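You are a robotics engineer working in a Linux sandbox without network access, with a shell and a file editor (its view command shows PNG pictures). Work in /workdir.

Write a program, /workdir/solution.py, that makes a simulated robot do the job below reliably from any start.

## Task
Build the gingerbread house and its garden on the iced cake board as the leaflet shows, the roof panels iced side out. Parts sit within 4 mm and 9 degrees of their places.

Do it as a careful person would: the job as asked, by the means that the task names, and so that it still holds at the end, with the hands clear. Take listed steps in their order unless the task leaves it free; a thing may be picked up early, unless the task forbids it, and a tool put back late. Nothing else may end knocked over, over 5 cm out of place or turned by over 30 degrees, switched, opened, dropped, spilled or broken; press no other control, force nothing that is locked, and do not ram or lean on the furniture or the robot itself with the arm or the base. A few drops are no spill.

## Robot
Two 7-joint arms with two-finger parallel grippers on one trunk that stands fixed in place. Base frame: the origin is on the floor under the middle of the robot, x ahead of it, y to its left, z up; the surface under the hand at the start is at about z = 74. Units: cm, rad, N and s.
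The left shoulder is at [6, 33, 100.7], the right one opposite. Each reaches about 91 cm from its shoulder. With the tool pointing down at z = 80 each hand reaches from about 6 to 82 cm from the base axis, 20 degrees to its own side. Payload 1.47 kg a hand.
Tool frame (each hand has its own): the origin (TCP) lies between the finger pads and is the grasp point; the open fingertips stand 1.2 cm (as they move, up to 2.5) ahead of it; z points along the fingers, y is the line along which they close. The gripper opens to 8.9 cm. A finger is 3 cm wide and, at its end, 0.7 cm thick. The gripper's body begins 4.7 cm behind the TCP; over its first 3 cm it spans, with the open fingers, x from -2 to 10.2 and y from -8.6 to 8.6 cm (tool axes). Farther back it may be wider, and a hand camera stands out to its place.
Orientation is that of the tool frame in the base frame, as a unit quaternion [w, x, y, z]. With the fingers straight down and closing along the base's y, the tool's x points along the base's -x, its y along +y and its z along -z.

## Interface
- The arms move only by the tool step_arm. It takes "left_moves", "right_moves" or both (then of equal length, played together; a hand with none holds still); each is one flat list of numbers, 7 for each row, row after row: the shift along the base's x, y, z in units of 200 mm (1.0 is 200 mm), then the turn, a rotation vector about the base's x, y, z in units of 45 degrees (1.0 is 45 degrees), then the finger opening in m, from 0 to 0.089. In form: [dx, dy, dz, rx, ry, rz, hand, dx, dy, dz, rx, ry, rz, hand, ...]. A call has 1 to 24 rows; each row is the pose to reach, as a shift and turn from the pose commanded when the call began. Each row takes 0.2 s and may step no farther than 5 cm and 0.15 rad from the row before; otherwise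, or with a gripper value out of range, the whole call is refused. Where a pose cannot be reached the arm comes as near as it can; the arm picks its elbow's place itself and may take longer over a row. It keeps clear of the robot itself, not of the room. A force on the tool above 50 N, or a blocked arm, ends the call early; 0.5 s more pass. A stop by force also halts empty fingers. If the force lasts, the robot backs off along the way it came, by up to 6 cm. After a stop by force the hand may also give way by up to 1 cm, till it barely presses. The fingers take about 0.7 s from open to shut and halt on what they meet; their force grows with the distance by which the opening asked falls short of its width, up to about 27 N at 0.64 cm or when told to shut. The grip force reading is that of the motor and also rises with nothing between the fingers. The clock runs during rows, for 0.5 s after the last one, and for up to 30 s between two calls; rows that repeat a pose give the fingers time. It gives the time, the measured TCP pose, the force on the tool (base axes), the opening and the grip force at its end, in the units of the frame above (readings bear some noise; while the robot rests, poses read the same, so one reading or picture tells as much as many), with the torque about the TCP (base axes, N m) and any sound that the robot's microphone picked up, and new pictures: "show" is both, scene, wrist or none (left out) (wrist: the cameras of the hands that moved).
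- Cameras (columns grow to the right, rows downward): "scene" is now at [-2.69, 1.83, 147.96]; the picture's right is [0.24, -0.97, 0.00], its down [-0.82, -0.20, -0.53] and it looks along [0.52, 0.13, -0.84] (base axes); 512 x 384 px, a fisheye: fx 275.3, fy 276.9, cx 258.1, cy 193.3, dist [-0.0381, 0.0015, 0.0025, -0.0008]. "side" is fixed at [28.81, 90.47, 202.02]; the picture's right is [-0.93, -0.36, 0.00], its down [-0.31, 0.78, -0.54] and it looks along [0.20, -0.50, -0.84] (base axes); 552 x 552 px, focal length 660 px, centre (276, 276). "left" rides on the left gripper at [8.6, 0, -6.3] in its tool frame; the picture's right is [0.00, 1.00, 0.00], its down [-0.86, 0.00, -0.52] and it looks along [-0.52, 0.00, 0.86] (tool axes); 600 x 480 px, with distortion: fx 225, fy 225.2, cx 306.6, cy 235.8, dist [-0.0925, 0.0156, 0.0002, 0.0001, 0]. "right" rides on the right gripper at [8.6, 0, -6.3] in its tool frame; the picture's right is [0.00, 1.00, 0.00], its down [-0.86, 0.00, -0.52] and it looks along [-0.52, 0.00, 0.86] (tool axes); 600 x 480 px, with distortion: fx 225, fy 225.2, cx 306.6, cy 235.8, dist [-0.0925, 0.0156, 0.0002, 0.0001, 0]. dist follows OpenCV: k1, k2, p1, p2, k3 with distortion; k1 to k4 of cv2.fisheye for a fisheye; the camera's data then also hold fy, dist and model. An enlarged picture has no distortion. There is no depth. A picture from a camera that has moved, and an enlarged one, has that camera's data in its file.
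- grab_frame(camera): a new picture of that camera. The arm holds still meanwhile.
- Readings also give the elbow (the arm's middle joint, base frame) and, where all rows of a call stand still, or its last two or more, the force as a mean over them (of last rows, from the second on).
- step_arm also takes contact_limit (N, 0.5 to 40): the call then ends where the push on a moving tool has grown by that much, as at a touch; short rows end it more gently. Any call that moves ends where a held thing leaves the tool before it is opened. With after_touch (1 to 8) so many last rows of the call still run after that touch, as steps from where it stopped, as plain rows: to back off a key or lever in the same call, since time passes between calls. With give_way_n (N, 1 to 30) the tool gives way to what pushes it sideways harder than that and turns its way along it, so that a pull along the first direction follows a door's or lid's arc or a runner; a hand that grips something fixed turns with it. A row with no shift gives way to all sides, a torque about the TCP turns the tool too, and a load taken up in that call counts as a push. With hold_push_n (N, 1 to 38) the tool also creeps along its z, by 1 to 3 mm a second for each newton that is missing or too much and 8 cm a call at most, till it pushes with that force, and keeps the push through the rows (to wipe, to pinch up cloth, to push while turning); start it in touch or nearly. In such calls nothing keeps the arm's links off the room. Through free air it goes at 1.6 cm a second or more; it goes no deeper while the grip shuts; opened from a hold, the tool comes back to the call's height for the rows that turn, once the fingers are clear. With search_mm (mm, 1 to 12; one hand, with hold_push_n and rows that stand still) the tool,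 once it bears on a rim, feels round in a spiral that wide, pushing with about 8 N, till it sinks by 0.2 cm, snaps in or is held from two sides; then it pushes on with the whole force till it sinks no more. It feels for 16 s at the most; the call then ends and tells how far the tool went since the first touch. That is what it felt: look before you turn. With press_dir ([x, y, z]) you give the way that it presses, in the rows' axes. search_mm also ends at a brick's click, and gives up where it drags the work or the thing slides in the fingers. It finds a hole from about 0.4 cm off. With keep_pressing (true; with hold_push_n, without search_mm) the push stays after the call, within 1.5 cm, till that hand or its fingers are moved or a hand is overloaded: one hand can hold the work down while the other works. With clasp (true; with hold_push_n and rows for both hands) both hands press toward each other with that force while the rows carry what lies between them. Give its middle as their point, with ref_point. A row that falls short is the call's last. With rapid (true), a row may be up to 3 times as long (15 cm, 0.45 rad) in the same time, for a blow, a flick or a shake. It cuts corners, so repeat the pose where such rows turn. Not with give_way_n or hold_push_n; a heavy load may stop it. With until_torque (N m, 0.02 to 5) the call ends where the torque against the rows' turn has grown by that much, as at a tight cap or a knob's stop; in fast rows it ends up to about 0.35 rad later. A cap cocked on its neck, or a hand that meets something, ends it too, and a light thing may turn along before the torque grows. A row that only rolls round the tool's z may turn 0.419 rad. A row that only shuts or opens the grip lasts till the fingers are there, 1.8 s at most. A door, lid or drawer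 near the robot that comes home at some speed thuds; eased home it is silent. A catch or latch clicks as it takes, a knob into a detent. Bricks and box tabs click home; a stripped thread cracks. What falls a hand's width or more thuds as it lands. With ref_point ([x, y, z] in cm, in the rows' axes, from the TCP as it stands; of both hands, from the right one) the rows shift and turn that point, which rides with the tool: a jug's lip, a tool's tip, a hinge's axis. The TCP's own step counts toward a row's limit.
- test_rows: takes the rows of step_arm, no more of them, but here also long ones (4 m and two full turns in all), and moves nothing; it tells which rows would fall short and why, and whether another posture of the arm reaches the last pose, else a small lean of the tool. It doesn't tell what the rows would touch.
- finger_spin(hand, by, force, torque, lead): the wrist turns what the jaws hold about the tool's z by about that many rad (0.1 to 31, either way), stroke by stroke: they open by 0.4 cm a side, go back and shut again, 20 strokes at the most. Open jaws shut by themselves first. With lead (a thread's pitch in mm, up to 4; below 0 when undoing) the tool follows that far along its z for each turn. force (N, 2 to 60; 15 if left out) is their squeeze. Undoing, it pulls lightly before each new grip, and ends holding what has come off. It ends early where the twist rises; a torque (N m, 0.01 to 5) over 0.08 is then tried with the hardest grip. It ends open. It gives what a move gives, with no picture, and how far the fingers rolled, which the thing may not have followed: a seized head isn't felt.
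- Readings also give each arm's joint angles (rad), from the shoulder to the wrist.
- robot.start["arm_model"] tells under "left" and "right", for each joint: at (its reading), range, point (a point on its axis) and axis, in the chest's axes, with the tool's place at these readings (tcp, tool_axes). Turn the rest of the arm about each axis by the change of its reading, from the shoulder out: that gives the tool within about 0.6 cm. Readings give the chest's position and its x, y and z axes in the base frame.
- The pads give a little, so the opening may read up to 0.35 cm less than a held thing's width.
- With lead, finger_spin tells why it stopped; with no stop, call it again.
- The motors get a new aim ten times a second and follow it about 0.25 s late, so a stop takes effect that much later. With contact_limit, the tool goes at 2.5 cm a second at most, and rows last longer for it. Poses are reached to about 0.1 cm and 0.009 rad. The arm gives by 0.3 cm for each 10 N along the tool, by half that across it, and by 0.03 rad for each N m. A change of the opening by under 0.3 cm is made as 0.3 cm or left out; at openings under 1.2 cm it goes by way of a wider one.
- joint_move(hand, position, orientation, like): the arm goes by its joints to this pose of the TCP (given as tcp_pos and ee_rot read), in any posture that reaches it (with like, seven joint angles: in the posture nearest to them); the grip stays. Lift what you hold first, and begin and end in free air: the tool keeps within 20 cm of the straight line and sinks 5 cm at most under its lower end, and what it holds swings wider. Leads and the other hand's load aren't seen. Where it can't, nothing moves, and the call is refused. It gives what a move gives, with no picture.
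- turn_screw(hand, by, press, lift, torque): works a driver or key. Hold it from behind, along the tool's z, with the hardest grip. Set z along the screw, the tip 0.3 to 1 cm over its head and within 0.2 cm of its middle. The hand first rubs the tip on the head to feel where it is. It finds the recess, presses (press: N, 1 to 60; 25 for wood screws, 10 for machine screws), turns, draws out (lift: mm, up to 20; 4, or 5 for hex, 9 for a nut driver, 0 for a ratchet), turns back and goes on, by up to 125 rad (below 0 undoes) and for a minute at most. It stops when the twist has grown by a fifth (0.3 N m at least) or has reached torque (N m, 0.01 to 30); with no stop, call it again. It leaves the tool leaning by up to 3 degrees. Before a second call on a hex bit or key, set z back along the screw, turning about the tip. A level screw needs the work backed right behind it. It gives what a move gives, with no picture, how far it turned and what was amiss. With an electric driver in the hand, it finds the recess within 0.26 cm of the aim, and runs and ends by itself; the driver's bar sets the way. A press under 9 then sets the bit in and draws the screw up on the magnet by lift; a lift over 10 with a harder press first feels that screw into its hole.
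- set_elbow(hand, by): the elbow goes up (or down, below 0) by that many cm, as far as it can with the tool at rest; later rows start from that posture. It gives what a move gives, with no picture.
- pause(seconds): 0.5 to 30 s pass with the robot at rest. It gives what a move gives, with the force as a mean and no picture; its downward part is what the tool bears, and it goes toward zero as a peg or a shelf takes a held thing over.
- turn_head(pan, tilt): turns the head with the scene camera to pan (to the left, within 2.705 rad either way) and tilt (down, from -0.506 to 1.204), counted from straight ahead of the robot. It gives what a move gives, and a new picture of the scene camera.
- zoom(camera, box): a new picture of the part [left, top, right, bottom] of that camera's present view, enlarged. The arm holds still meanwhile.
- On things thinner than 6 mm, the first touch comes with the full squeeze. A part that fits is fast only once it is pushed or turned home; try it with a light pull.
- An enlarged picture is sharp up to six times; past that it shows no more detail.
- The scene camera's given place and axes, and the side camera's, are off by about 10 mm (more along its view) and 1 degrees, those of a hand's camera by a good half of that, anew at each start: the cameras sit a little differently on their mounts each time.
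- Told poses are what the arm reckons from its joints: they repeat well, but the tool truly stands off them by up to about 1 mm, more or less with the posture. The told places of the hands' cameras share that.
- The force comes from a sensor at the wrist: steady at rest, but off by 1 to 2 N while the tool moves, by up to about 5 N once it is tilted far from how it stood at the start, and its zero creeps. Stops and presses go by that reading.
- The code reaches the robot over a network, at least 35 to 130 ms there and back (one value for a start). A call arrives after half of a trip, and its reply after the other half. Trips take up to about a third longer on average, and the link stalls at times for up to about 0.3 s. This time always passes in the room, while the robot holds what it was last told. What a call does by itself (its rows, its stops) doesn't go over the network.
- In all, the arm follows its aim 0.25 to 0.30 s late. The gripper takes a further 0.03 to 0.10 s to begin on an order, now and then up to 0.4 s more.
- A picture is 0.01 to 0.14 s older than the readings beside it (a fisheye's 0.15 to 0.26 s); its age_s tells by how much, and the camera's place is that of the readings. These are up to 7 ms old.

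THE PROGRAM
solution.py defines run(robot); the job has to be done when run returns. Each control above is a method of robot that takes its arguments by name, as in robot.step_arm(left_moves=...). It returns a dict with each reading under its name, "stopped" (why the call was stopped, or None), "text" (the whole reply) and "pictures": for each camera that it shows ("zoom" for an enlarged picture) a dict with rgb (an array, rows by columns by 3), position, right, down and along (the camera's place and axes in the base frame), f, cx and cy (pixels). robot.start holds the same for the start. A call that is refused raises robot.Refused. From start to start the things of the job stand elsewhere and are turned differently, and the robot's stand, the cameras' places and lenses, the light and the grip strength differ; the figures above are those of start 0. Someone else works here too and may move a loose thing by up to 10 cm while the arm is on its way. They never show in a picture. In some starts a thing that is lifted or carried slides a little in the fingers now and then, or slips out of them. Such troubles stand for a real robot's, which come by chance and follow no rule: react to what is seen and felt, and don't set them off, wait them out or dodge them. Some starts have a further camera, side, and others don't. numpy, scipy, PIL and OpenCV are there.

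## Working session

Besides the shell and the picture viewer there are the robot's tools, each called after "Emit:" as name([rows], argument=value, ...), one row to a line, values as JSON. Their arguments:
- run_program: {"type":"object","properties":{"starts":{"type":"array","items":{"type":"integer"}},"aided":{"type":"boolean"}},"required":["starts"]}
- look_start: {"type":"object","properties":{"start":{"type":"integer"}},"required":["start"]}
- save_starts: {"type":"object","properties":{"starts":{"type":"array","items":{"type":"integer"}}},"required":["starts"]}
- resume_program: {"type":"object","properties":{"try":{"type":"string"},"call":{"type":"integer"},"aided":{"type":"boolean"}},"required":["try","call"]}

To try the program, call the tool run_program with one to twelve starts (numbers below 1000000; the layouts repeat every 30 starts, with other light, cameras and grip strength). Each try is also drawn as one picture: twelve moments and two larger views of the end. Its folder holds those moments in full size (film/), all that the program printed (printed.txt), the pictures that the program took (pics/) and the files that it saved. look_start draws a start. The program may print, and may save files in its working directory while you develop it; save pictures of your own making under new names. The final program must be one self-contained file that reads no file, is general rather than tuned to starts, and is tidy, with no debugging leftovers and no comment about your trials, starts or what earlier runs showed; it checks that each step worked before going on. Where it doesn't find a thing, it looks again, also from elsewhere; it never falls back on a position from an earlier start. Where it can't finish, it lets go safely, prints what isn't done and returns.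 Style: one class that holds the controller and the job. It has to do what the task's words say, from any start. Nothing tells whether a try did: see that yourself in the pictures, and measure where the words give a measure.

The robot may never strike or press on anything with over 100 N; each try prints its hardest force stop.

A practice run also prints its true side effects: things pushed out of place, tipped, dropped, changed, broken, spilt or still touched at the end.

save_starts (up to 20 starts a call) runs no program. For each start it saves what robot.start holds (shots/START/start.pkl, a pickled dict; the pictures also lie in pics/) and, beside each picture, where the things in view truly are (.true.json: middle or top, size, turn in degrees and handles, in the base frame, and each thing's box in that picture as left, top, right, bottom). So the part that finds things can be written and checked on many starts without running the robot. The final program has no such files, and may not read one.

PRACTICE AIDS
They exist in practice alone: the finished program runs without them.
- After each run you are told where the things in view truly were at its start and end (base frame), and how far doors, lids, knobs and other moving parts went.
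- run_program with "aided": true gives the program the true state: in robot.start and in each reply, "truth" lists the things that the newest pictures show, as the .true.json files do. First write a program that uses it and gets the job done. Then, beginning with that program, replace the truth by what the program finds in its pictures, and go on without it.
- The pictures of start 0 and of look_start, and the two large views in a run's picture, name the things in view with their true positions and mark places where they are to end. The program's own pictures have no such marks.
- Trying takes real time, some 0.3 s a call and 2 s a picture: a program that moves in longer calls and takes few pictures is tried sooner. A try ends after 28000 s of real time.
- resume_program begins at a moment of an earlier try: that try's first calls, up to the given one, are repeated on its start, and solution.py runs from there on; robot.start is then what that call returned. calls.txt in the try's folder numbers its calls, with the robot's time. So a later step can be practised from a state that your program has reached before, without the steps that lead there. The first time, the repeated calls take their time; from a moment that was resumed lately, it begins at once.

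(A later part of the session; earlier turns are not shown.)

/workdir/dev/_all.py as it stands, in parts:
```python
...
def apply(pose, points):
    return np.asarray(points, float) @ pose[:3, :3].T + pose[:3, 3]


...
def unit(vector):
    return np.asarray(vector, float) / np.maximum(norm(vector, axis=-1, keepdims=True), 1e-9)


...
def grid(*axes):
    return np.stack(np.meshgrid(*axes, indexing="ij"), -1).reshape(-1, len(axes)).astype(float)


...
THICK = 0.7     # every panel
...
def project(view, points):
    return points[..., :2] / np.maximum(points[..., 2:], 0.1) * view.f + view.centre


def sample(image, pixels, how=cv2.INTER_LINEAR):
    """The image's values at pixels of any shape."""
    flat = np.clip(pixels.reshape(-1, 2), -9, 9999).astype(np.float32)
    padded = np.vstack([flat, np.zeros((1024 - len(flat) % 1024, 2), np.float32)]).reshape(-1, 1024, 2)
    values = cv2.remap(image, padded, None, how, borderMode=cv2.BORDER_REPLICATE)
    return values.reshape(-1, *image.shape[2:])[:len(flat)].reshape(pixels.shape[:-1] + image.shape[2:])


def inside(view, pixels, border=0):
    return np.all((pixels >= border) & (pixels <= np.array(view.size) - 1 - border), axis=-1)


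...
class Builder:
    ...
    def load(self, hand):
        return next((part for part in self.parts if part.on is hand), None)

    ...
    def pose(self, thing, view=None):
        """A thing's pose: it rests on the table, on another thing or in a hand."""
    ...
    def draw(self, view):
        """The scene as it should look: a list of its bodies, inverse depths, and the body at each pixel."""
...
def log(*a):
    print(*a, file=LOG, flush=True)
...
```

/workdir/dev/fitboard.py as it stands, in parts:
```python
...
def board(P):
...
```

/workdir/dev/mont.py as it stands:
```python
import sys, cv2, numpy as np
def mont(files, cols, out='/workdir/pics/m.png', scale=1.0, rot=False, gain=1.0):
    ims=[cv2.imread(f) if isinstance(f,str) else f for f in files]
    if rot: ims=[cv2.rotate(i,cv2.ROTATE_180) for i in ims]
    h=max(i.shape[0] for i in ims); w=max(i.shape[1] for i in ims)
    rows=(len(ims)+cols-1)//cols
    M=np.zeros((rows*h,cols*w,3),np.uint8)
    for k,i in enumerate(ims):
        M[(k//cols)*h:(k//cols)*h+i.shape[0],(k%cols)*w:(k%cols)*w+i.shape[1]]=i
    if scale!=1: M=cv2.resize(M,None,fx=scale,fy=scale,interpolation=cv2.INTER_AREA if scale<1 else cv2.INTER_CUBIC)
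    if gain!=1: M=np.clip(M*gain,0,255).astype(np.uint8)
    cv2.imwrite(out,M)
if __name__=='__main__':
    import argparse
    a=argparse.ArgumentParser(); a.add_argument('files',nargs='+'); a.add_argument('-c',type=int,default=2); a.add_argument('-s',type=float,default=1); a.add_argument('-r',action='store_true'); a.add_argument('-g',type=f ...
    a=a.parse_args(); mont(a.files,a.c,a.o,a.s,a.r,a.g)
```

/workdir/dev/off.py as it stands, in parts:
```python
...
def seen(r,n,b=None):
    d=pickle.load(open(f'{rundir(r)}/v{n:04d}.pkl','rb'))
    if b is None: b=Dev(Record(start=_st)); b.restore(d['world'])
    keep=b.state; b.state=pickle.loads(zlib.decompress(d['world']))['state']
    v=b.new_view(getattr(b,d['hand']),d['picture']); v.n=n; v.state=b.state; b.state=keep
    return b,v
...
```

```bash
cd /workdir; grep -n "candy stick" runs/028_start3[1458]/log.txt | grep -v "== " | sed 's/runs.028_start//; s/log.txt//' | cut -c1-230 | head -40
```

```text
31/:188:   fit candy stick v[309] reach 0.3 support 0.68 moved [ 0.26 -0.    0.   -0.    0.   -0.03]  true-belief [-0.09 -0.14 -0.  ] yaw 0.1 tilt 11
31/:197:   fit candy stick v[324] reach 0.5 support 0.79 moved [ 0.11 -0.12  0.01  0.01  0.88 -0.17]  TRUE [ 0.21 -0.06  0.04] true-belief [-0.09 -0.03  0.03] yaw 0.2 tilt 2
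31/:198:   verify candy stick 0.79 0.67 False  TRUE [ 0.21 -0.06  0.04] true-belief [-0.09 -0.03  0.03] yaw 0.2 tilt 2
31/:419:   fit candy stick v[670, 674, 677] reach 0.5 support 0.67 moved [-0.49 -0.11 -0.24 -0.   -0.13  0.07]  TRUE [ 0.2  -0.28 -0.06] true-belief [ 0.24 -0.14  0.18] yaw 0.1 tilt 11
31/:420:   verify candy stick 0.67 0.64 False  TRUE [ 0.2  -0.28 -0.06] true-belief [ 0.24 -0.14  0.18] yaw 0.1 tilt 11
31/:538:   fit candy stick v[763, 767, 771] reach 0.6 support 0.64 moved [-0.59  0.31 -0.23  0.19  0.82 -4.61]  true-belief [ 0.15 -2.53  0.97] yaw 1.0 tilt 11
31/:540:   fit candy stick v[763, 767, 771] reach 0.6 support 0.44 moved [ 0.29  0.19  0.02  1.39 -0.02  0.88]  true-belief [ 1.93 -2.19 -0.83] yaw 2.2 tilt 11
31/:542:   fit candy stick v[763, 767, 771] reach 0.6 support 0.50 moved [ 0.24  0.22  0.31  2.47 -2.88  1.35]  true-belief [ 1.92 -1.21 -2.01] yaw 1.3 tilt 11
31/:545:TROUBLE no way to take the candy stick
31/:549:   fit candy stick v[777] reach 0.5 support 0.00 moved [ 0.  0.  0. -0. -0. -0.]  true-belief [0.15 0.18 2.7 ] yaw 1.0 tilt 11
31/:551:   fit candy stick v[777] reach 0.5 support 0.00 moved [0. 0. 0. 0. 0. 0.]  true-belief [-0.68  0.12 -0.06] yaw 1.4 tilt 11
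31/:557:   fit candy stick v[784, 788, 792] reach 0.6 support 0.62 moved [ 0.11 -0.09  0.02 -0.28  1.61 -3.8 ]  true-belief [-0.66  3.    0.98] yaw -0.8 tilt 11
31/:559:   fit candy stick v[784, 788, 792] reach 0.6 support 0.62 moved [ 0.11  0.06 -0.07 -0.08  3.15 -1.05]  true-belief [-0.83  1.58  1.97] yaw -0.8 tilt 11
31/:561:   fit candy stick v[784, 788, 792] reach 0.6 support 0.38 moved [-0.02 -0.18  0.04  0.19  4.42  5.48]  true-belief [-0.17  1.75 -1.14] yaw -1.4 tilt 11
31/:564:TROUBLE no way to take the candy stick
31/:568:   fit candy stick v[797] reach 0.5 support 0.08 moved [ 0.02  0.02 -0.03  0.01  0.48  0.1 ]  true-belief [-0.87  0.02  2.55] yaw -0.9 tilt 11
31/:570:   fit candy stick v[797] reach 0.5 support 0.00 moved [0. 0. 0. 0. 0. 0.]  true-belief [-0.69  0.13 -0.06] yaw 1.3 tilt 11
31/:578:   fit candy stick v[803, 806, 809] reach 0.6 support 0.28 moved [ 0.46 -0.11 -0.1  -0.49  1.22 -0.63]  true-belief [-1.67 -1.41  0.83] yaw 0.6 tilt 11
31/:580:   fit candy stick v[803, 806, 809] reach 0.6 support 0.21 moved [ 0.21  0.4   0.05 -1.1   1.04 -1.66]  true-belief [-1.37 -1.47 -0.29] yaw -0.8 tilt 11
31/:582:   fit candy stick v[803, 806, 809] reach 0.6 support 0.25 moved [-0.23  0.09  0.09  0.03 -0.71  4.1 ]  true-belief [ 1.34 -1.39 -0.53] yaw 0.2 tilt 11
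31/:586:   fit candy stick v[812] reach 0.3 support 0.39 moved [-0.32  0.04 -0.    0.    0.   -0.01]  TRUE [-0.12 -0.75 -0.06] true-belief [ 1.65 -0.04  1.49] yaw 0.2 tilt 11
31/:595:   fit candy stick v[829] reach 0.5 support 0.62 moved [-0.02  0.03 -0.05 -0.01  1.05  0.35]  TRUE [-0.18  1.68 -0.06] true-belief [2.   0.04 0.03] yaw 0.0 tilt 12
31/:596:   verify candy stick 0.62 0.56 False  TRUE [-0.18  1.68 -0.06] true-belief [2.   0.04 0.03] yaw 0.0 tilt 12
31/:652:   fit candy stick v[878, 882, 885] reach 0.5 support 0.42 moved [-0.42 -0.1  -0.2   0.02  0.13  0.06]  TRUE [ 0.07  1.42 -0.06] true-belief [ 1.84 -0.08  0.15] yaw -0.4 tilt 11
31/:653:   verify candy stick 0.42 0.46 False  TRUE [ 0.07  1.42 -0.06] true-belief [ 1.84 -0.08  0.15] yaw -0.4 tilt 11
34/:153:   fit candy stick v[228] reach 0.3 support 0.52 moved [ 0.09 -0.03  0.    0.    0.   -0.03]  true-belief [-0.07 -0.11 -0.  ] yaw -0.5 tilt 9
34/:162:   fit candy stick v[242] reach 0.5 support 0.77 moved [ 0.14  0.    0.02  0.03  0.8  -0.04]  TRUE [ 0.08 -0.09 -0.06] true-belief [-0.36 -0.06 -0.09] yaw -0.4 tilt 12
34/:163:   verify candy stick 0.77 0.6 False  TRUE [ 0.08 -0.09 -0.06] true-belief [-0.36 -0.06 -0.09] yaw -0.4 tilt 12
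34/:382:   fit candy stick v[551, 554, 558] reach 0.5 support 0.83 moved [-0.59  0.03 -0.14  0.06 -0.59 -0.23]  TRUE [-0.05 -0.48 -0.06] true-belief [0.02 0.1  0.08] yaw 0.4 tilt 11
34/:383:   verify candy stick 0.83 0.78 False  TRUE [-0.05 -0.48 -0.06] true-belief [0.02 0.1  0.08] yaw 0.4 tilt 11
34/:453:   fit candy stick v[604, 608, 612] reach 0.6 support 0.68 moved [ 0.48 -0.27 -0.04 -2.84 -0.3  -3.52]  true-belief [-1.5   0.07  0.17] yaw -0.0 tilt 11
34/:455:   fit candy stick v[604, 608, 612] reach 0.6 support 0.69 moved [-0.4  -0.26  0.14  2.95 -7.52 -0.14]  true-belief [-1.5   0.15  0.1 ] yaw -0.1 tilt 11
34/:457:   fit candy stick v[604, 608, 612] reach 0.6 support 0.15 moved [ 0.13 -0.03  0.03 -0.93  1.27 -0.22]  true-belief [ 2.1  -0.11  0.11] yaw -6.2 tilt 11
34/:461:   fit candy stick v[619] reach 0.3 support 0.60 moved [-0.01 -0.14  0.    0.   -0.    0.31]  TRUE [-0.15 -0.47 -0.06] true-belief [-1.49 -0.01  0.09] yaw -0.4 tilt 11
35/:147:   fit candy stick v[226] reach 0.3 support 0.65 moved [ 0.34  0.01  0.    0.    0.   -0.05]  true-belief [ 0.17 -0.06 -0.  ] yaw -0.2 tilt 11
35/:156:   fit candy stick v[242] reach 0.5 support 0.85 moved [ 0.35  0.02 -0.01  0.03  0.71  0.05]  TRUE [-0.1   0.28  0.04] true-belief [-0.18 -0.14  0.05] yaw -0.3 tilt 3
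35/:157:   verify candy stick 0.85 0.66 False  TRUE [-0.1   0.28  0.04] true-belief [-0.18 -0.14  0.05] yaw -0.3 tilt 3
35/:427:   fit candy stick v[593, 597, 601] reach 0.5 support 0.49 moved [-0.17  0.04 -0.13 -0.09 -0.03  0.13]  TRUE [-0.07  0.18 -0.06] true-belief [ 0.38 -0.12  0.07] yaw 0.1 tilt 11
35/:428:   verify candy stick 0.49 0.65 False  TRUE [-0.07  0.18 -0.06] true-belief [ 0.38 -0.12  0.07] yaw 0.1 tilt 11
38/:173:   fit candy stick v[270] reach 0.3 support 0.74 moved [ 0.1  -0.03  0.    0.    0.   -0.06]  true-belief [ 0.07 -0.07 -0.  ] yaw -0.1 tilt 11
```

```bash
cd /workdir; python - <<'EOF'
import cv2,numpy as np
ims=[cv2.imread(f'runs/028_start35/v{n:04d}.jpg') for n in (226,242)]
print([i.shape for i in ims])
cv2.imwrite('pics/m.png',np.hstack(ims))
EOF
cat dev/off.py
```

```text
[(479, 600, 3), (479, 600, 3)]
import pickle,glob,sys,os,time,json,zlib,types
_src=''.join(open(f).read() for f in sorted(glob.glob('/workdir/src/[a-y]_*.py')))+open('/workdir/src/z_dev.py').read().replace("LOG = open('log.txt', 'w')","import sys; LOG=sys.stdout")
open('/workdir/dev/_all.py','w').write(_src); exec(compile(_src,'/workdir/dev/_all.py','exec'))
from mont import mont
_st=pickle.load(open('/workdir/shots/0/start.pkl','rb'))
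def rundir(r): return glob.glob(f'/workdir/runs/{r}*')[0]
def world(r,n):
    b=Dev(Record(start=_st)); b.restore(open(f'{rundir(r)}/c{n:04d}.pkl','rb').read()); return b
def seen(r,n,b=None):
    d=pickle.load(open(f'{rundir(r)}/v{n:04d}.pkl','rb'))
    if b is None: b=Dev(Record(start=_st)); b.restore(d['world'])
    keep=b.state; b.state=pickle.loads(zlib.decompress(d['world']))['state']
    v=b.new_view(getattr(b,d['hand']),d['picture']); v.n=n; v.state=b.state; b.state=keep
    return b,v
def builder(s): return Dev(Record(start=pickle.load(open(f'/workdir/shots/{s}/start.pkl','rb'))))
```

View /workdir/pics/m.png

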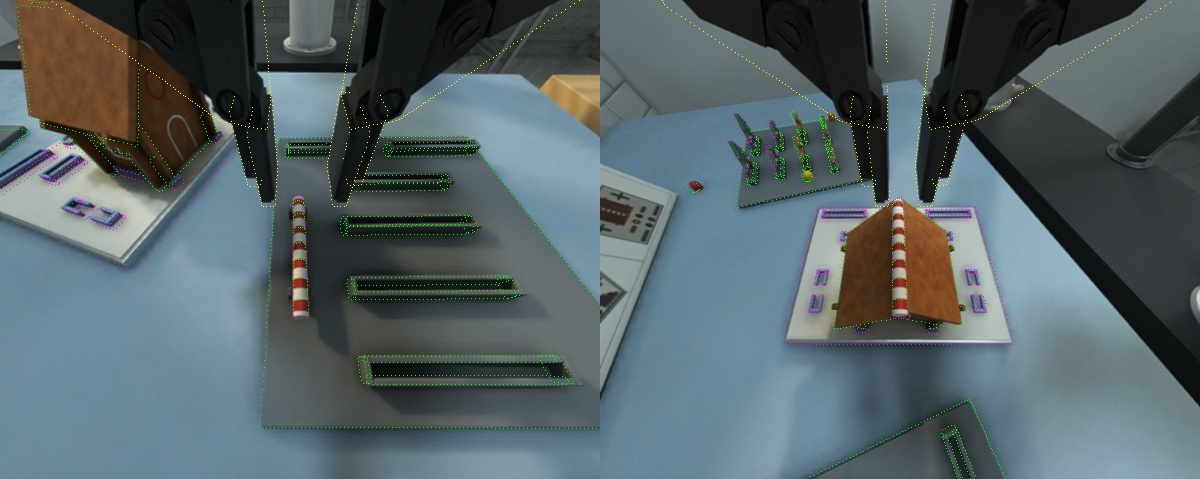

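```bash
cd /workdir; grep -H "icing" runs/028_start*/log.txt | sed 's/runs.028_start//; s/log.txt//' | paste - - | cut -c1-150; python - <<'EOF'
import cv2,numpy as np,glob,re
ims=[]
for s in range(30,40):
    L=open(f'runs/028_start{s}/log.txt').read()
    m=re.search(r'fit candy stick v\[(\d+)\] reach 0.5',L)
    im=cv2.imread(f'runs/028_start{s}/v{int(m.group(1)):04d}.jpg')[150:400,170:430].copy()
    cv2.putText(im,str(s),(5,20),0,0.7,(0,0,255),2); ims.append(im)
cv2.imwrite('pics/m.png',np.vstack([np.hstack(ims[:5]),np.hstack(ims[5:])]))
EOF
```

```text
30/:   icing -1 0.7207506 204	30/:   icing -1 0.72500443 232
31/:   icing -1 0.7017498 237	31/:   icing -1 0.7111252 273
32/:   icing -1 0.6304326 206	32/:   icing -1 0.6307171 230
33/:   icing -1 0.7636369 214	33/:   icing -1 0.76178306 252
34/:   icing -1 0.852867 150	34/:   icing -1 0.8040304 192
35/:   icing -1 0.99990356 180	35/:   icing -1 1.0 203
36/:   icing -1 0.68753093 177	36/:   icing -1 0.6729448 198
37/:   icing -1 0.7355955 161	37/:   icing -1 0.7348536 186
37/:   icing -1 0.7526753 217	37/:   icing -1 1.0 666
38/:   icing -1 0.7601084 213	38/:   icing -1 0.7538142 247
39/:   icing -1 0.61204505 181	39/:   icing -1 0.6157327 203
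```

View /workdir/pics/m.png

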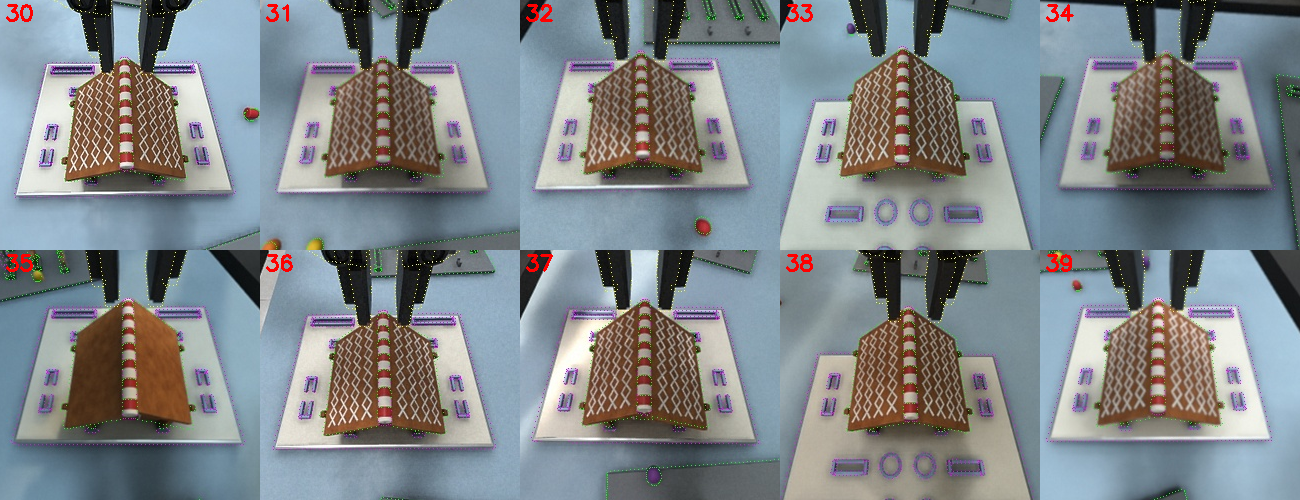

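```bash
cd /workdir/dev; cat raw.py | head -20; python - <<'EOF'
import pickle,cv2,numpy as np
ims=[]
for s,n in ((35,180),(35,203),(34,150),(37,666)):
    d=pickle.load(open(f'/workdir/runs/028_start{s}/v{n:04d}.pkl','rb'))
    ims.append(cv2.resize(d['picture']['rgb'][::-1,::-1,::-1],(450,360)))
cv2.imwrite('/workdir/pics/m.png',np.vstack([np.hstack(ims[:2]),np.hstack(ims[2:])]))
EOF
grep -n "icing\|plan \|roof" ../runs/028_start35/log.txt | head -24 | cut -c1-200
```

```text
from off import *
r=sys.argv[1]; ims=[]
for n in sys.argv[3:]:
    d=pickle.load(open(f'{rundir(r)}/v{int(n):04d}.pkl','rb')); im=d['picture']['rgb'][::-1,::-1,::-1].copy(); im=cv2.resize(im,(400,320),interpolation=cv2.INTER_AREA)
    cv2.putText(im,f"{n} {d['hand']}",(5,18),0,0.6,(0,0,255),2); ims.append(im)
mont(ims,int(sys.argv[2]))
44:   plan 3.7 left [47.62 48.54 75.  ] ypr [-86.91   0.     0.  ] [0.  0.  5.7] ypr [ -0.   0. 180.]
59:   plan 3.5 left [48.33 35.84 75.  ] ypr [-86.99   0.     0.  ] [0.  0.  5.7] ypr [180.   0. 180.]
85:   plan 1.5 left [65.96 43.22 75.  ] ypr [-86.78   0.     0.  ] [ 0.   0.  10.6] ypr [ -0.   0. 180.]
99:   plan 0.9 left [71.5  43.57 75.  ] ypr [-86.76   0.     0.  ] [ 0.   0.  10.6] ypr [180.   0. 180.]
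113:   icing -1 0.99990356 180
114:   plan 0.9 left [53.99 42.59 75.  ] ypr [93.2  0.   0. ] [0.  0.  8.3] ypr [ -0.   0. 180.]
125:   fit roof panel v[201] reach 0.5 support 0.93 moved [ 0.24  0.23 -0.03  0.14  0.15  0.2 ]  TRUE [-0.1  -0.3  -0.02] true-belief [ 0.09 -0.15  0.07] yaw -0.3 tilt 45
126:   verify roof panel 0.93 1.0 False  TRUE [-0.1  -0.3  -0.02] true-belief [ 0.09 -0.15  0.07] yaw -0.3 tilt 45
128:== #201 t=502 cpu=55 real=800 put roof panel
129:   icing -1 1.0 203
130:   plan 4.4 left [59.76 42.86 75.  ] ypr [93.15  0.    0.  ] [0.  0.  8.3] ypr [180.   0. 180.]
141:   fit roof panel v[223] reach 0.5 support 1.00 moved [ 0.07  0.24 -0.    0.4   0.49  0.55]  TRUE [-0.06  0.04 -0.02] true-belief [-0.12 -0.3  -0.11] yaw -0.2 tilt 45
142:   verify roof panel 1.0 1.0 False  TRUE [-0.06  0.04 -0.02] true-belief [-0.12 -0.3  -0.11] yaw -0.2 tilt 45
144:== #223 t=546 cpu=58 real=872 put roof panel
145:   plan 0.4 left [63.07 32.65 76.3 ] ypr [3.17 0.   0.  ] [0. 0. 2.] ypr [ -0.   0. 180.]
160:   plan 6.3 right [ 65.35 -17.49  75.  ] ypr [-89.49   0.     0.  ] [0.  0.  4.6] ypr [180.   0. 180.]
176:   plan 7.3 right [ 65.4  -27.48  75.  ] ypr [-89.48   0.     0.  ] [0.  0.  4.6] ypr [180. -12. 180.]
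189:   plan 0.6 right [ 70.83 -17.4   75.  ] ypr [-89.54   0.     0.  ] [0.  0.  7.8] ypr [180.   0. 180.]
203:   plan 2.4 right [ 70.93 -27.37  75.  ] ypr [-89.47   0.     0.  ] [0.  0.  7.8] ypr [180. -12. 180.]
218:   plan 5.9 left [ 59.97 -12.81  75.  ] ypr [ 0. -0.  0.] [0.05 0.19 3.24] ypr [  75.   30. -180.]
252:   plan 20.8 right [ 82.74 -18.1   74.  ] ypr [ 0.  0. -0.] [0.06 0.06 3.21] ypr [-135.   24.  180.]
271:   plan 0.7 right [ 39.63 -29.84  73.89] ypr [0.   0.05 0.68] [0.55 0.03 2.82] ypr [  0.    -0.05 179.32]
306:   plan 1.1 right [ 52.25 -34.73  75.  ] ypr [ 0. -0.  0.] [ 0.   -0.87  2.96] ypr [-90.  -6. 180.]
322:   plan 3.1 right [ 54.31 -17.01  75.  ] ypr [-89.62   0.     0.  ] [0.  0.  3.9] ypr [ -0.   0. 180.]
```

View /workdir/pics/m.png

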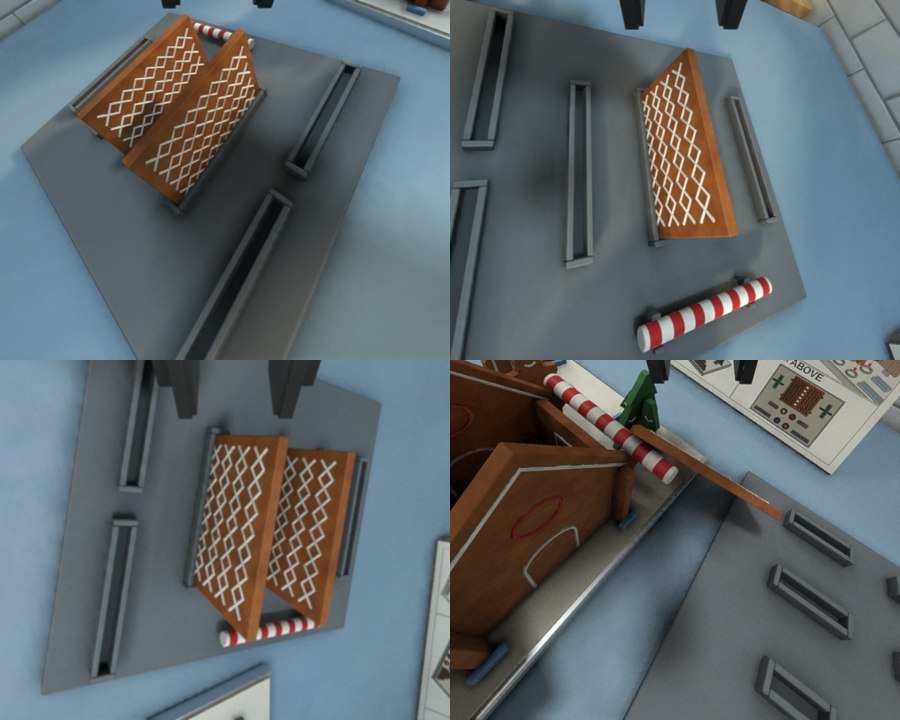

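```bash
cd /workdir/dev; cat > t40.py <<'EOF'
from off import *
import re
def stat(b,p,v):
    eye=b.eye(v)@b.pose(p); c=inv(eye)[:3,3]; side=np.sign(c[1])
    face=grid(np.arange(-4,4.1,0.1),(side*THICK/2,),np.arange(4.5,7.5,0.1)); px=project(v,apply(eye,face))
    bodies,near,owner=b.draw(v); i=[k for k,q in enumerate(bodies) if q.thing is p][0]
    vis=(sample(owner,px,cv2.INTER_NEAREST)==i)&inside(v,px)
    if vis.mean()<0.7: return None
    L=sample(v.logs,px[vis]); d=c-(0,0,6)
    sp=lambda a: np.ptp(np.percentile(a,(25,90)))
    return int(side),round(abs(unit(d)[1]),2),round(v.f/norm(d)),round(float(sp(L[:,2]-L[:,0])),2),round(float(sp(L[:,2])),2)
import collections
for d in sorted(glob.glob('/workdir/runs/02[4-8]_*')):
    r=d.split('/')[-1]; L=open(d+'/log.txt').read(); out=[]
    for m in list(re.finditer(r'icing (-?1) (\S+) (\d+)',L))[:2]:
        b,v=seen(r,int(m.group(3)))
        for p in b.parts:
            if p.name=='roof panel' and not p.done and p.local is not None:
                s=stat(b,p,v)
                if s: out.append(s); break
    for m in list(re.finditer(r'fit roof panel v\[(\d+)\] reach 0.5',L))[:1]:
        b,v=seen(r,int(m.group(1)))
        for p in b.parts:
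            if p.name=='roof panel' and p.on is b.board: out.append(('V',stat(b,p,v)))
    if out: print(r,re.sub(r'np.float64|[ ]','',str(out)))
EOF
python t40.py
```

```text
025_start30 [(-1,(0.57),22,0.78,1.32),(-1,(0.57),21,0.76,1.33),('V',(-1,(0.31),11,0.21,0.56))]
025_start33 [(-1,(0.54),21,0.71,1.3),(-1,(0.57),21,0.72,1.24),('V',(-1,(0.35),11,0.24,0.46))]
025_start37 [(-1,(0.54),23,0.79,1.4),(-1,(0.55),21,0.73,1.35),('V',(-1,(0.33),11,0.19,0.64))]
025_start38 [(-1,(0.53),19,0.69,1.2),(-1,(0.52),19,0.69,1.19),('V',(-1,(0.3),11,0.78,1.17))]
025_start39 [(-1,(0.54),21,0.57,1.13),(-1,(0.55),20,0.58,1.14),('V',(-1,(0.32),11,0.13,0.27))]
025_start6 [(-1,(0.55),19,0.6,1.13),(-1,(0.57),19,0.63,1.22),('V',(-1,(0.31),11,0.15,0.47))]
026_start30 [(-1,(0.57),22,0.77,1.32)]
026_start31 [(-1,(0.56),23,0.69,1.1),(-1,(0.58),22,0.03,0.07),('V',(-1,(0.33),10,0.13,0.57))]
026_start32 [(-1,(0.56),19,0.6,1.17),(-1,(0.55),21,0.64,1.22),('V',(-1,(0.34),10,0.16,0.55))]
026_start35 [(-1,(0.54),19,0.67,1.08),(-1,(0.59),19,0.77,1.22),('V',(-1,(0.38),12,0.03,0.09))]
026_start36 [(-1,(0.54),18,0.65,1.2)]
026_start38 [(-1,(0.52),19,0.69,1.21),(-1,(0.52),19,0.7,1.2),('V',(-1,(0.31),11,0.19,0.4))]
026_start39 [(-1,(0.54),20,0.57,1.12)]
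028_start30 [(-1,(0.57),23,0.78,1.33),(-1,(0.58),21,0.76,1.34),('V',(-1,(0.31),11,0.23,0.57))]
028_start31 [(-1,(0.57),23,0.7,1.09),(-1,(0.57),23,0.71,1.1),('V',(-1,(0.32),11,0.12,0.53))]
028_start32 [(-1,(0.56),19,0.6,1.17),(-1,(0.54),21,0.64,1.22),('V',(-1,(0.33),11,0.16,0.54))]
028_start33 [(-1,(0.54),20,0.7,1.29),(-1,(0.54),20,0.7,1.29),('V',(-1,(0.36),11,0.24,0.44))]
028_start34 [(-1,(0.57),21,0.62,1.09),(-1,(0.57),19,0.54,0.99),('V',(-1,(0.67),11,0.4,0.82)),('V',(-1,(0.35),11,0.14,0.38))]
028_start35 [(-1,(0.54),19,0.7,1.1),(-1,(0.59),19,0.79,1.22),('V',(-1,(0.37),11,0.03,0.09))]
028_start36 [(-1,(0.54),18,0.65,1.21),(-1,(0.56),19,0.67,1.3),('V',(-1,(0.32),11,0.2,0.53))]
028_start37 [(-1,(0.54),23,0.77,1.42),(-1,(0.55),21,0.73,1.36),('V',(-1,(0.32),11,0.17,0.57))]
028_start38 [(-1,(0.53),19,0.68,1.21),(-1,(0.59),22,0.8,1.36),('V',(-1,(0.3),11,0.17,0.36))]
028_start39 [(-1,(0.54),21,0.58,1.13),(-1,(0.54),21,0.58,1.14),('V',(-1,(0.33),11,0.13,0.27))]
```

```bash
cd /workdir/dev; ls ../runs/028_start36/film | head -20; python - <<'EOF'
import pickle,cv2,numpy as np,re
L=open('/workdir/runs/028_start36/log.txt').read()
print(re.findall(r'fit man v\[([\d, ]+)\]',L), re.findall(r'fit gable v\[([\d, ]+)\]',L))
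ns=[int(x) for x in re.findall(r'fit man v\[([\d, ]+)\]',L)[-1].split(',')]+[int(x) for x in re.findall(r'fit gable v\[([\d, ]+)\]',L)[:2]]+[int(re.findall(r'fit man v\[([\d, ]+)\]',L)[1])]
ims=[cv2.resize(pickle.load(open(f'/workdir/runs/028_start36/v{n:04d}.pkl','rb'))['picture']['rgb'][::-1,::-1,::-1],(500,400)) for n in ns]
cv2.imwrite('/workdir/pics/m.png',np.vstack([np.hstack(ims[:3]),np.hstack(ims[3:])]))
EOF
```

```text
00_0s.png
01_64s.png
02_110s.png
03_162s.png
04_241s.png
05_341s.png
06_425s.png
07_588s.png
08_816s.png
09_1018s.png
10_1191s.png
11_1345s.png
['495', '515', '563, 566, 569', '563, 566, 569'] ['151', '174', '563, 566, 569', '563, 566, 569']
```

View /workdir/pics/m.png

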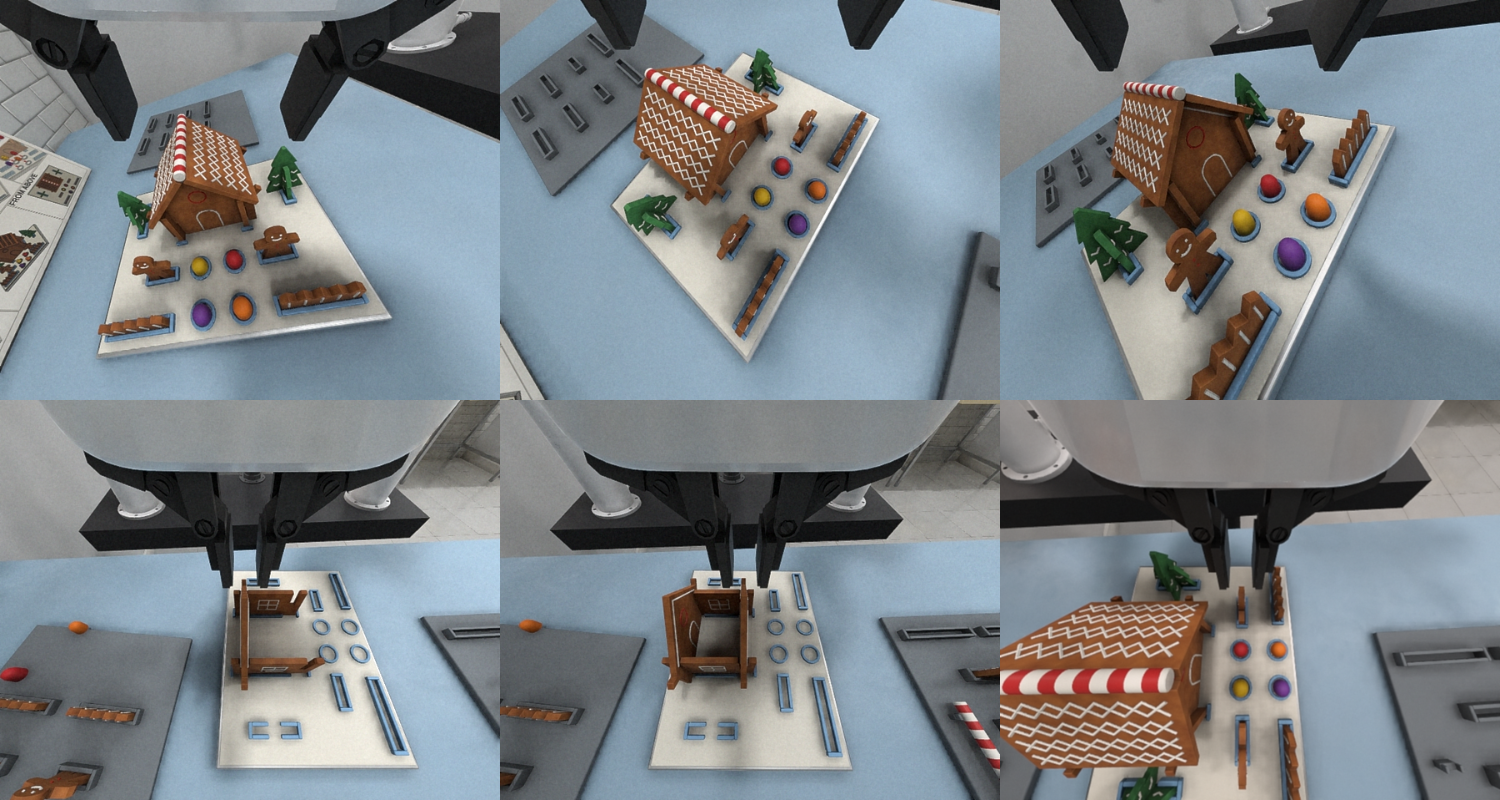

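```bash
cd /workdir/dev; cat > fin.py <<'EOF'
"""fin.py RUNID: front review view of each run of a batch"""
from off import *
import re
ims=[]
for d in sorted(glob.glob(f'/workdir/runs/{sys.argv[1]}_*')):
    r=d.split('/')[-1]; L=open(d+'/log.txt').read(); m=re.findall(r'fit man v\[(\d+, [\d, ]+)\]',L)
    if not m: continue
    vs=[seen(r,int(n)) for n in m[0 if len(sys.argv)>2 else -1].split(',')]
    b,v=min(vs,key=lambda e: unit(inv(e[0].eye(e[1])@e[0].board.local)[:3,3])[1])
    px=project(v,apply(b.eye(v)@b.board.local,grid((-13,13),(-10,9),(1,9)))); c=px.mean(0); s=np.ptp(px,axis=0).max()*1.0
    k=330/s; im=cv2.warpAffine(v.rgb[:,:,::-1].copy(),np.array([[-k,0,165+k*c[0]],[0,-k,140+k*c[1]]]),(330,280),flags=cv2.INTER_CUBIC)
    cv2.putText(im,r[4:],(5,18),0,0.6,(0,0,255),2); ims.append(im)
mont(ims,5)
EOF
python fin.py 028 first
```

```text
(no output)
```

View /workdir/pics/m.png

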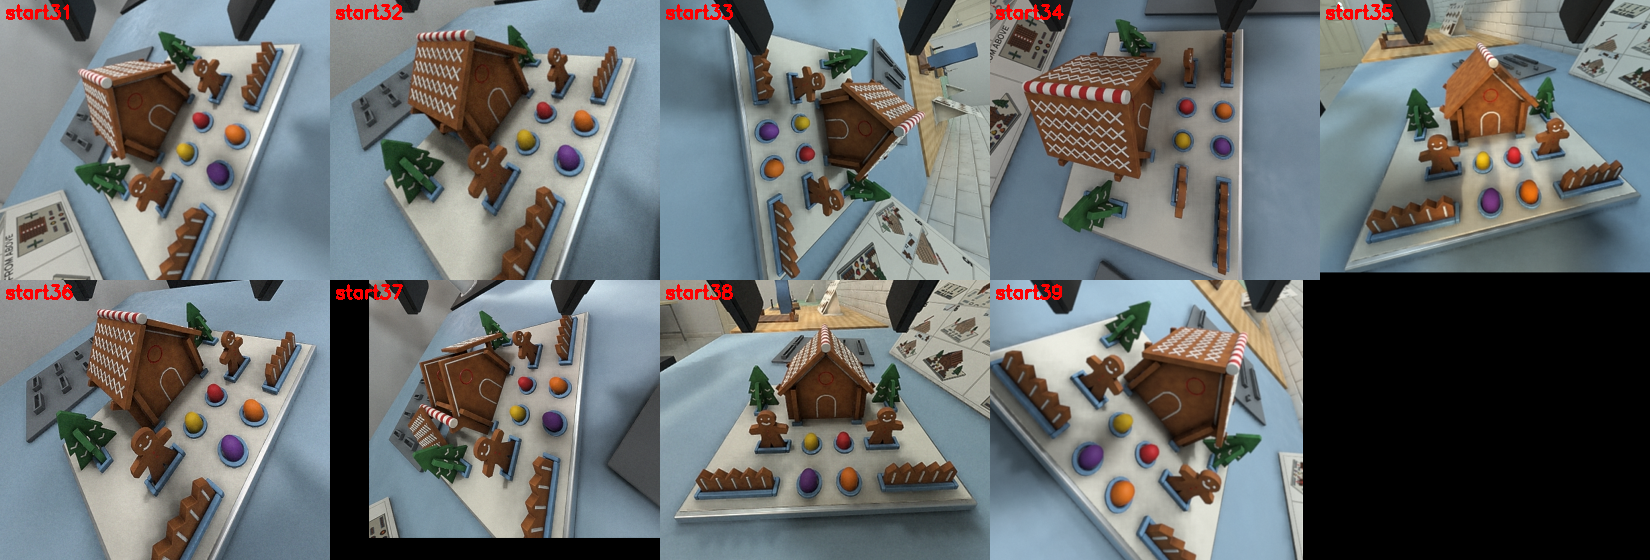

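```bash
cd /workdir/dev; cat > t41.py <<'EOF'
import re,glob,sys
for d in sorted(glob.glob(f'/workdir/runs/{sys.argv[1]}_*')):
    L=open(d+'/log.txt').read().split('\n'); out=[]; last={}
    for i,l in enumerate(L):
        if l.startswith('   coverage'): last['c']=l
        if l.startswith('   hover'): last['h']=l
        if l.startswith('   sank'): last['s']=l
        m=re.match(r'   fit (roof panel|candy stick) v\[\d+\] reach 0.5 support (\S+) moved \[ *(\S+).*TRUE \[ *(\S+) +(\S+)',l)
        if m:
            tb=lambda k: (re.search(r'true-belief \[ *(\S+)',last[k]) or [0,'9'])[1]
            out.append(f"{m[1][:4]} pick {float(tb('c')):5.2f} hov {float(tb('h')):5.2f} sank {float(tb('s')):5.2f} T {float(m[5]):5.2f} meas {float(m[3]):5.2f}")
    print(d[-2:],' | '.join(out[:3]))
EOF
python t41.py 028; python t41.py 026
```

```text
30 roof pick  0.15 hov  0.04 sank  0.01 T -0.21 meas  0.24 | roof pick  0.17 hov  0.11 sank  0.17 T  0.04 meas  0.02 | cand pick  0.12 hov  0.13 sank  0.09 T  0.07 meas  0.19
31 roof pick  0.18 hov  0.21 sank  0.24 T -0.17 meas  0.34 | roof pick  0.08 hov  0.15 sank  0.18 T -0.08 meas -0.15 | cand pick -0.09 hov -0.05 sank -0.04 T -0.06 meas  0.11
32 roof pick -0.14 hov -0.01 sank -0.01 T  0.16 meas -0.01 | roof pick -0.08 hov -0.14 sank -0.10 T  0.15 meas -0.02 | cand pick -0.06 hov -0.06 sank -0.06 T  0.04 meas  0.22
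33 roof pick  0.19 hov  0.12 sank  0.11 T  0.10 meas  0.00 | roof pick  0.17 hov  0.17 sank  0.18 T  0.20 meas  0.21 | cand pick -0.08 hov -0.03 sank -0.05 T  0.10 meas -0.03
34 roof pick  0.05 hov -0.24 sank -0.21 T -0.07 meas -0.23 | cand pick -0.07 hov -0.12 sank -0.07 T -0.09 meas  0.14
35 roof pick -0.05 hov  0.27 sank  0.36 T -0.30 meas  0.24 | roof pick  0.01 hov -0.02 sank  0.03 T  0.04 meas  0.07 | cand pick  0.17 hov  0.13 sank  0.15 T  0.28 meas  0.35
36 roof pick  0.09 hov  0.02 sank  0.04 T -0.01 meas  0.07 | roof pick -0.00 hov -0.02 sank  0.01 T  0.04 meas  0.02 | cand pick -0.00 hov  0.02 sank  0.06 T  0.12 meas  0.25
37 roof pick -0.13 hov -0.16 sank -0.09 T  0.32 meas -0.21 | roof pick -0.04 hov -0.05 sank -0.08 T -0.01 meas  0.04 | cand pick -0.18 hov -0.13 sank -0.14 T  0.10 meas  0.21
38 roof pick  0.00 hov  0.03 sank  0.07 T  0.08 meas -0.02 | roof pick -0.02 hov -0.08 sank -0.03 T  0.05 meas -0.09 | cand pick  0.07 hov  0.07 sank -0.00 T -0.08 meas -0.20
39 roof pick -0.05 hov -0.02 sank  0.00 T -0.17 meas  0.05 | roof pick -0.08 hov -0.00 sank  0.00 T -0.14 meas -0.24 | cand pick -0.09 hov -0.09 sank -0.08 T -0.04 meas  0.08
30 
31 roof pick -0.10 hov -0.13 sank -0.15 T  0.22 meas -0.10
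32 roof pick -0.07 hov  0.04 sank  0.02 T  0.23 meas -0.12 | roof pick -0.15 hov -0.06 sank -0.17 T -0.06 meas -0.13
34 
35 roof pick  0.06 hov  0.09 sank -0.00 T -0.11 meas -0.07 | roof pick -0.08 hov -0.11 sank -0.04 T -0.07 meas -0.04 | cand pick  0.18 hov  0.04 sank  0.02 T  0.12 meas  0.29
36 
38 roof pick -0.06 hov -0.09 sank -0.10 T  0.13 meas -0.13 | roof pick  0.08 hov  0.01 sank -0.06 T -0.07 meas  0.06 | cand pick  0.03 hov  0.06 sank  0.00 T  0.14 meas  0.32
39 
```

```bash
cd /workdir/dev; cat > t42.py <<'EOF'
import re,glob,sys
import numpy as np
for d in sorted(glob.glob(f'/workdir/runs/{sys.argv[1]}_*')):
    L=open(d+'/log.txt').read().split('\n')
    for i,l in enumerate(L):
        m=re.search(r'^   (hover|sank).*true-belief \[(.*?)\] (.*)',l)
        if m and np.abs(np.array(m[2].split(),float)).max()>0.36:
            nxt=next((x for x in L[i:] if x.startswith('== ') and 'put' in x),'')
            print(d.split('/')[-1],m[1],m[2],m[3],'|',nxt.split('put')[-1])
        if 'TROUBLE' in l and ('slipped' in l): print(d.split('/')[-1],l[:70])
EOF
python t42.py '02[568]' | cut -c1-120
```

```text
025_start30 TROUBLE the yellow gumdrop has slipped out of the fingers
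025_start33 TROUBLE the yellow gumdrop has slipped out of the fingers
025_start33 TROUBLE the tree top has slipped out of the fingers
025_start33 TROUBLE the red gumdrop has slipped out of the fingers
025_start33 TROUBLE the fence has slipped out of the fingers
025_start37 hover -0.18 -0.05 -1.14 yaw 0.1 tilt 0 |  gable
025_start37 sank -0.12  0.01 -1.21 yaw -0.2 tilt 0 |  gable
025_start37 sank -0.13  0.02 -0.45 yaw 0.1 tilt 0 |  fence
025_start38 hover  0.06  0.09 -2.31 yaw 0.5 tilt 33 |  roof panel
025_start38 sank  0.03 -0.49 -2.3  yaw -0.1 tilt 41 |  roof panel
025_start6 hover -0.    0.   -0.52 yaw 0.7 tilt 34 |  roof panel
025_start6 sank -0.02  0.05 -0.56 yaw 0.6 tilt 35 |  roof panel
025_start6 sank -0.01 -0.06 -0.37 yaw 0.4 tilt 0 |  fence
025_start6 hover -0.05 -0.05 -1.59 yaw -0.2 tilt 1 |  fence
025_start6 sank -0.12  0.03 -1.58 yaw 0.4 tilt 1 |  fence
026_start30 TROUBLE the yellow gumdrop has slipped out of the fingers
026_start30 hover  0.13  0.13 -0.38 yaw 0.4 tilt 0 |  gable
026_start30 sank  0.12  0.06 -0.38 yaw 0.3 tilt 0 |  gable
026_start31 hover  0.16  0.06 -0.51 yaw -0.4 tilt 1 |  wall
026_start31 sank  0.21  0.05 -0.44 yaw -0.1 tilt 4 |  wall
026_start31 TROUBLE the roof panel has slipped out of the fingers
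026_start31 hover -0.13  0.01 -0.74 yaw -0.4 tilt 34 | 
026_start31 sank -0.15 -0.01 -0.8  yaw 0.6 tilt 36 | 
026_start32 hover  0.04 -0.02 -1.09 yaw -0.1 tilt 34 |  roof panel
026_start32 sank  0.02 -0.02 -1.04 yaw -0.3 tilt 36 |  roof panel
026_start34 hover  0.08 -0.03 -1.98 yaw 0.4 tilt 0 | 
026_start34 sank  0.13 -0.16 -2.   yaw 0.2 tilt 0 | 
026_start34 hover  0.03 -0.14 -1.95 yaw -0.5 tilt 0 | 
026_start34 sank  0.08 -0.09 -1.98 yaw 0.0 tilt 0 | 
026_start34 hover  0.1  -0.05 -2.01 yaw -0.0 tilt 0 | 
026_start34 sank  0.09 -0.13 -1.97 yaw 0.3 tilt 0 | 
026_start34 hover  0.04 -0.08 -1.98 yaw 0.3 tilt 1 | 
026_start34 sank  0.1  -0.14 -1.97 yaw 0.3 tilt 0 | 
026_start34 hover  0.09 -0.12 -2.01 yaw -0.2 tilt 0 | 
026_start34 sank  0.1  -0.13 -2.01 yaw -0.5 tilt 0 | 
026_start34 hover  0.04 -0.15 -1.99 yaw 0.1 tilt 0 | 
026_start34 sank  0.09 -0.13 -1.99 yaw 0.1 tilt 0 | 
026_start34 hover  0.11 -0.07 -1.95 yaw -0.4 tilt 1 | 
026_start34 sank  0.12 -0.1  -1.98 yaw 0.1 tilt 0 | 
026_start34 hover  0.13 -0.15 -1.98 yaw -0.4 tilt 0 | 
026_start34 sank  0.08 -0.17 -1.98 yaw 0.2 tilt 1 | 
026_start35 hover -0.02 -0.04 -0.66 yaw 0.4 tilt 0 |  gable
026_start35 sank -0.02 -0.01 -0.71 yaw -0.3 tilt 0 |  gable
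026_start35 hover -0.08 -0.08 -0.57 yaw -0.2 tilt 1 |  tree top
026_start35 sank -0.05 -0.11 -0.62 yaw 0.4 tilt 1 |  tree top
026_start38 hover  0.01  0.09 -1.87 yaw -0.2 tilt 33 |  roof panel
026_start38 sank -0.06 -0.02 -1.9  yaw -0.5 tilt 34 |  roof panel
026_start38 sank -0.14  0.   -0.37 yaw -0.3 tilt 0 |  man
026_start38 hover -0.08  0.   -0.52 yaw -0.2 tilt 0 |  man
026_start38 sank -0.16  0.07 -0.48 yaw -0.1 tilt 0 |  man
028_start30 hover  0.14  0.12 -1.36 yaw -0.0 tilt 1 |  gable
028_start30 sank  0.05  0.08 -1.38 yaw -0.5 tilt 0 |  gable
028_start31 hover  0.15 -0.01 -0.68 yaw 0.2 tilt 34 |  roof panel
028_start31 sank  0.18 -0.03 -0.67 yaw 0.2 tilt 34 |  roof panel
028_start31 hover  2.03 -0.02  1.98 yaw -0.7 tilt 54 |  candy stick
028_start31 sank  2.05 -0.03  1.92 yaw 0.4 tilt 54 |  candy stick
028_start32 hover -0.08 -0.01 -0.39 yaw 0.4 tilt 0 |  wall
028_start32 sank -0.13 -0.03 -0.39 yaw -0.4 tilt 0 |  wall
028_start32 sank -0.1   0.04 -0.38 yaw -0.5 tilt 0 |  wall
028_start32 hover  0.03 -0.09 -0.49 yaw -0.3 tilt 0 |  man
028_start32 sank  0.09 -0.08 -0.54 yaw 0.3 tilt 0 |  man
028_start33 hover  0.11 -0.02 -0.48 yaw -0.2 tilt 0 |  gable
028_start33 sank  0.09  0.   -0.43 yaw 0.2 tilt 0 |  gable
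028_start33 hover  0.19 -0.04 -0.6  yaw -0.1 tilt 0 |  gable
028_start33 sank  0.15 -0.03 -0.59 yaw -0.5 tilt 0 |  gable
028_start33 hover  0.03  0.03 -0.39 yaw 0.1 tilt 1 |  man
028_start33 sank  0.02  0.04 -0.42 yaw 0.0 tilt 1 |  man
028_start34 hover  0.12  0.03 -0.43 yaw 0.3 tilt 34 |  roof panel
028_start34 sank  0.09 -0.01 -0.45 yaw -0.2 tilt 35 |  roof panel
028_start34 TROUBLE the orange gumdrop has slipped out of the fingers
028_start34 hover -1.64  0.03  0.33 yaw -0.0 tilt 11 | 
028_start34 hover -1.63  0.05  0.31 yaw -0.5 tilt 11 | 
028_start34 hover -1.66  0.04  0.36 yaw 0.3 tilt 10 | 
028_start34 hover -1.69  0.04  0.27 yaw -0.1 tilt 11 | 
028_start34 hover -1.63  0.06  0.32 yaw 0.4 tilt 11 | 
028_start34 hover -1.7   0.07  0.37 yaw 0.3 tilt 10 | 
028_start34 hover -1.71  0.11  0.32 yaw 0.2 tilt 10 | 
028_start34 hover -1.74  0.11  0.3  yaw 0.2 tilt 10 | 
028_start35 hover -0.01 -0.02 -0.56 yaw 0.2 tilt 0 |  wall
028_start35 sank  0.01 -0.1  -0.62 yaw 0.2 tilt 0 |  wall
028_start35 hover  0.27 -0.05 -0.97 yaw 1.7 tilt 34 |  roof panel
028_start35 sank  0.36 -0.1  -0.97 yaw 1.8 tilt 35 |  roof panel
028_start35 hover -0.   -0.15 -0.65 yaw 0.1 tilt 1 |  tree top
028_start35 sank -0.06 -0.19 -0.64 yaw -0.1 tilt 1 |  tree top
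028_start35 hover -0.19 -0.13 -0.49 yaw -0.1 tilt 1 |  man
028_start35 sank -0.16 -0.11 -0.49 yaw -0.2 tilt 1 |  man
028_start35 hover -0.15 -0.08 -0.7  yaw 0.0 tilt 0 |  man
028_start35 sank -0.17 -0.14 -0.65 yaw 0.0 tilt 0 |  man
028_start37 sank -0.09  0.   -0.62 yaw 0.1 tilt 34 |  roof panel
028_start37 TROUBLE the roof panel has slipped out of the fingers
028_start37 hover  0.   -0.05 -0.51 yaw -0.1 tilt 0 |  man
028_start37 sank  0.02 -0.03 -0.45 yaw -0.1 tilt 0 |  man
028_start37 hover -0.01  0.01 -0.58 yaw 0.1 tilt 1 |  man
028_start37 sank -0.05  0.04 -0.5  yaw -0.4 tilt 1 |  man
028_start37 hover  0.41  0.04 -0.52 yaw 1.4 tilt 34 | 
028_start37 hover  0.37 -0.01 -0.58 yaw 1.0 tilt 34 | 
028_start37 hover  0.93 -0.   -0.94 yaw 2.9 tilt 34 | 
028_start37 hover  0.91 -0.04 -0.88 yaw 3.2 tilt 34 | 
028_start37 hover  1.24 -0.02 -1.2  yaw 4.1 tilt 34 | 
028_start37 hover  1.29 -0.02 -1.1  yaw 4.0 tilt 34 | 
028_start38 hover -0.05 -0.05 -0.7  yaw -0.5 tilt 0 |  wall
028_start38 sank -0.03 -0.01 -0.63 yaw -0.4 tilt 0 |  wall
028_start39 hover -1.45 -0.03 -0.06 yaw -0.3 tilt 10 |  candy stick
028_start39 sank -1.44  0.01 -0.06 yaw 0.1 tilt 10 |  candy stick
```

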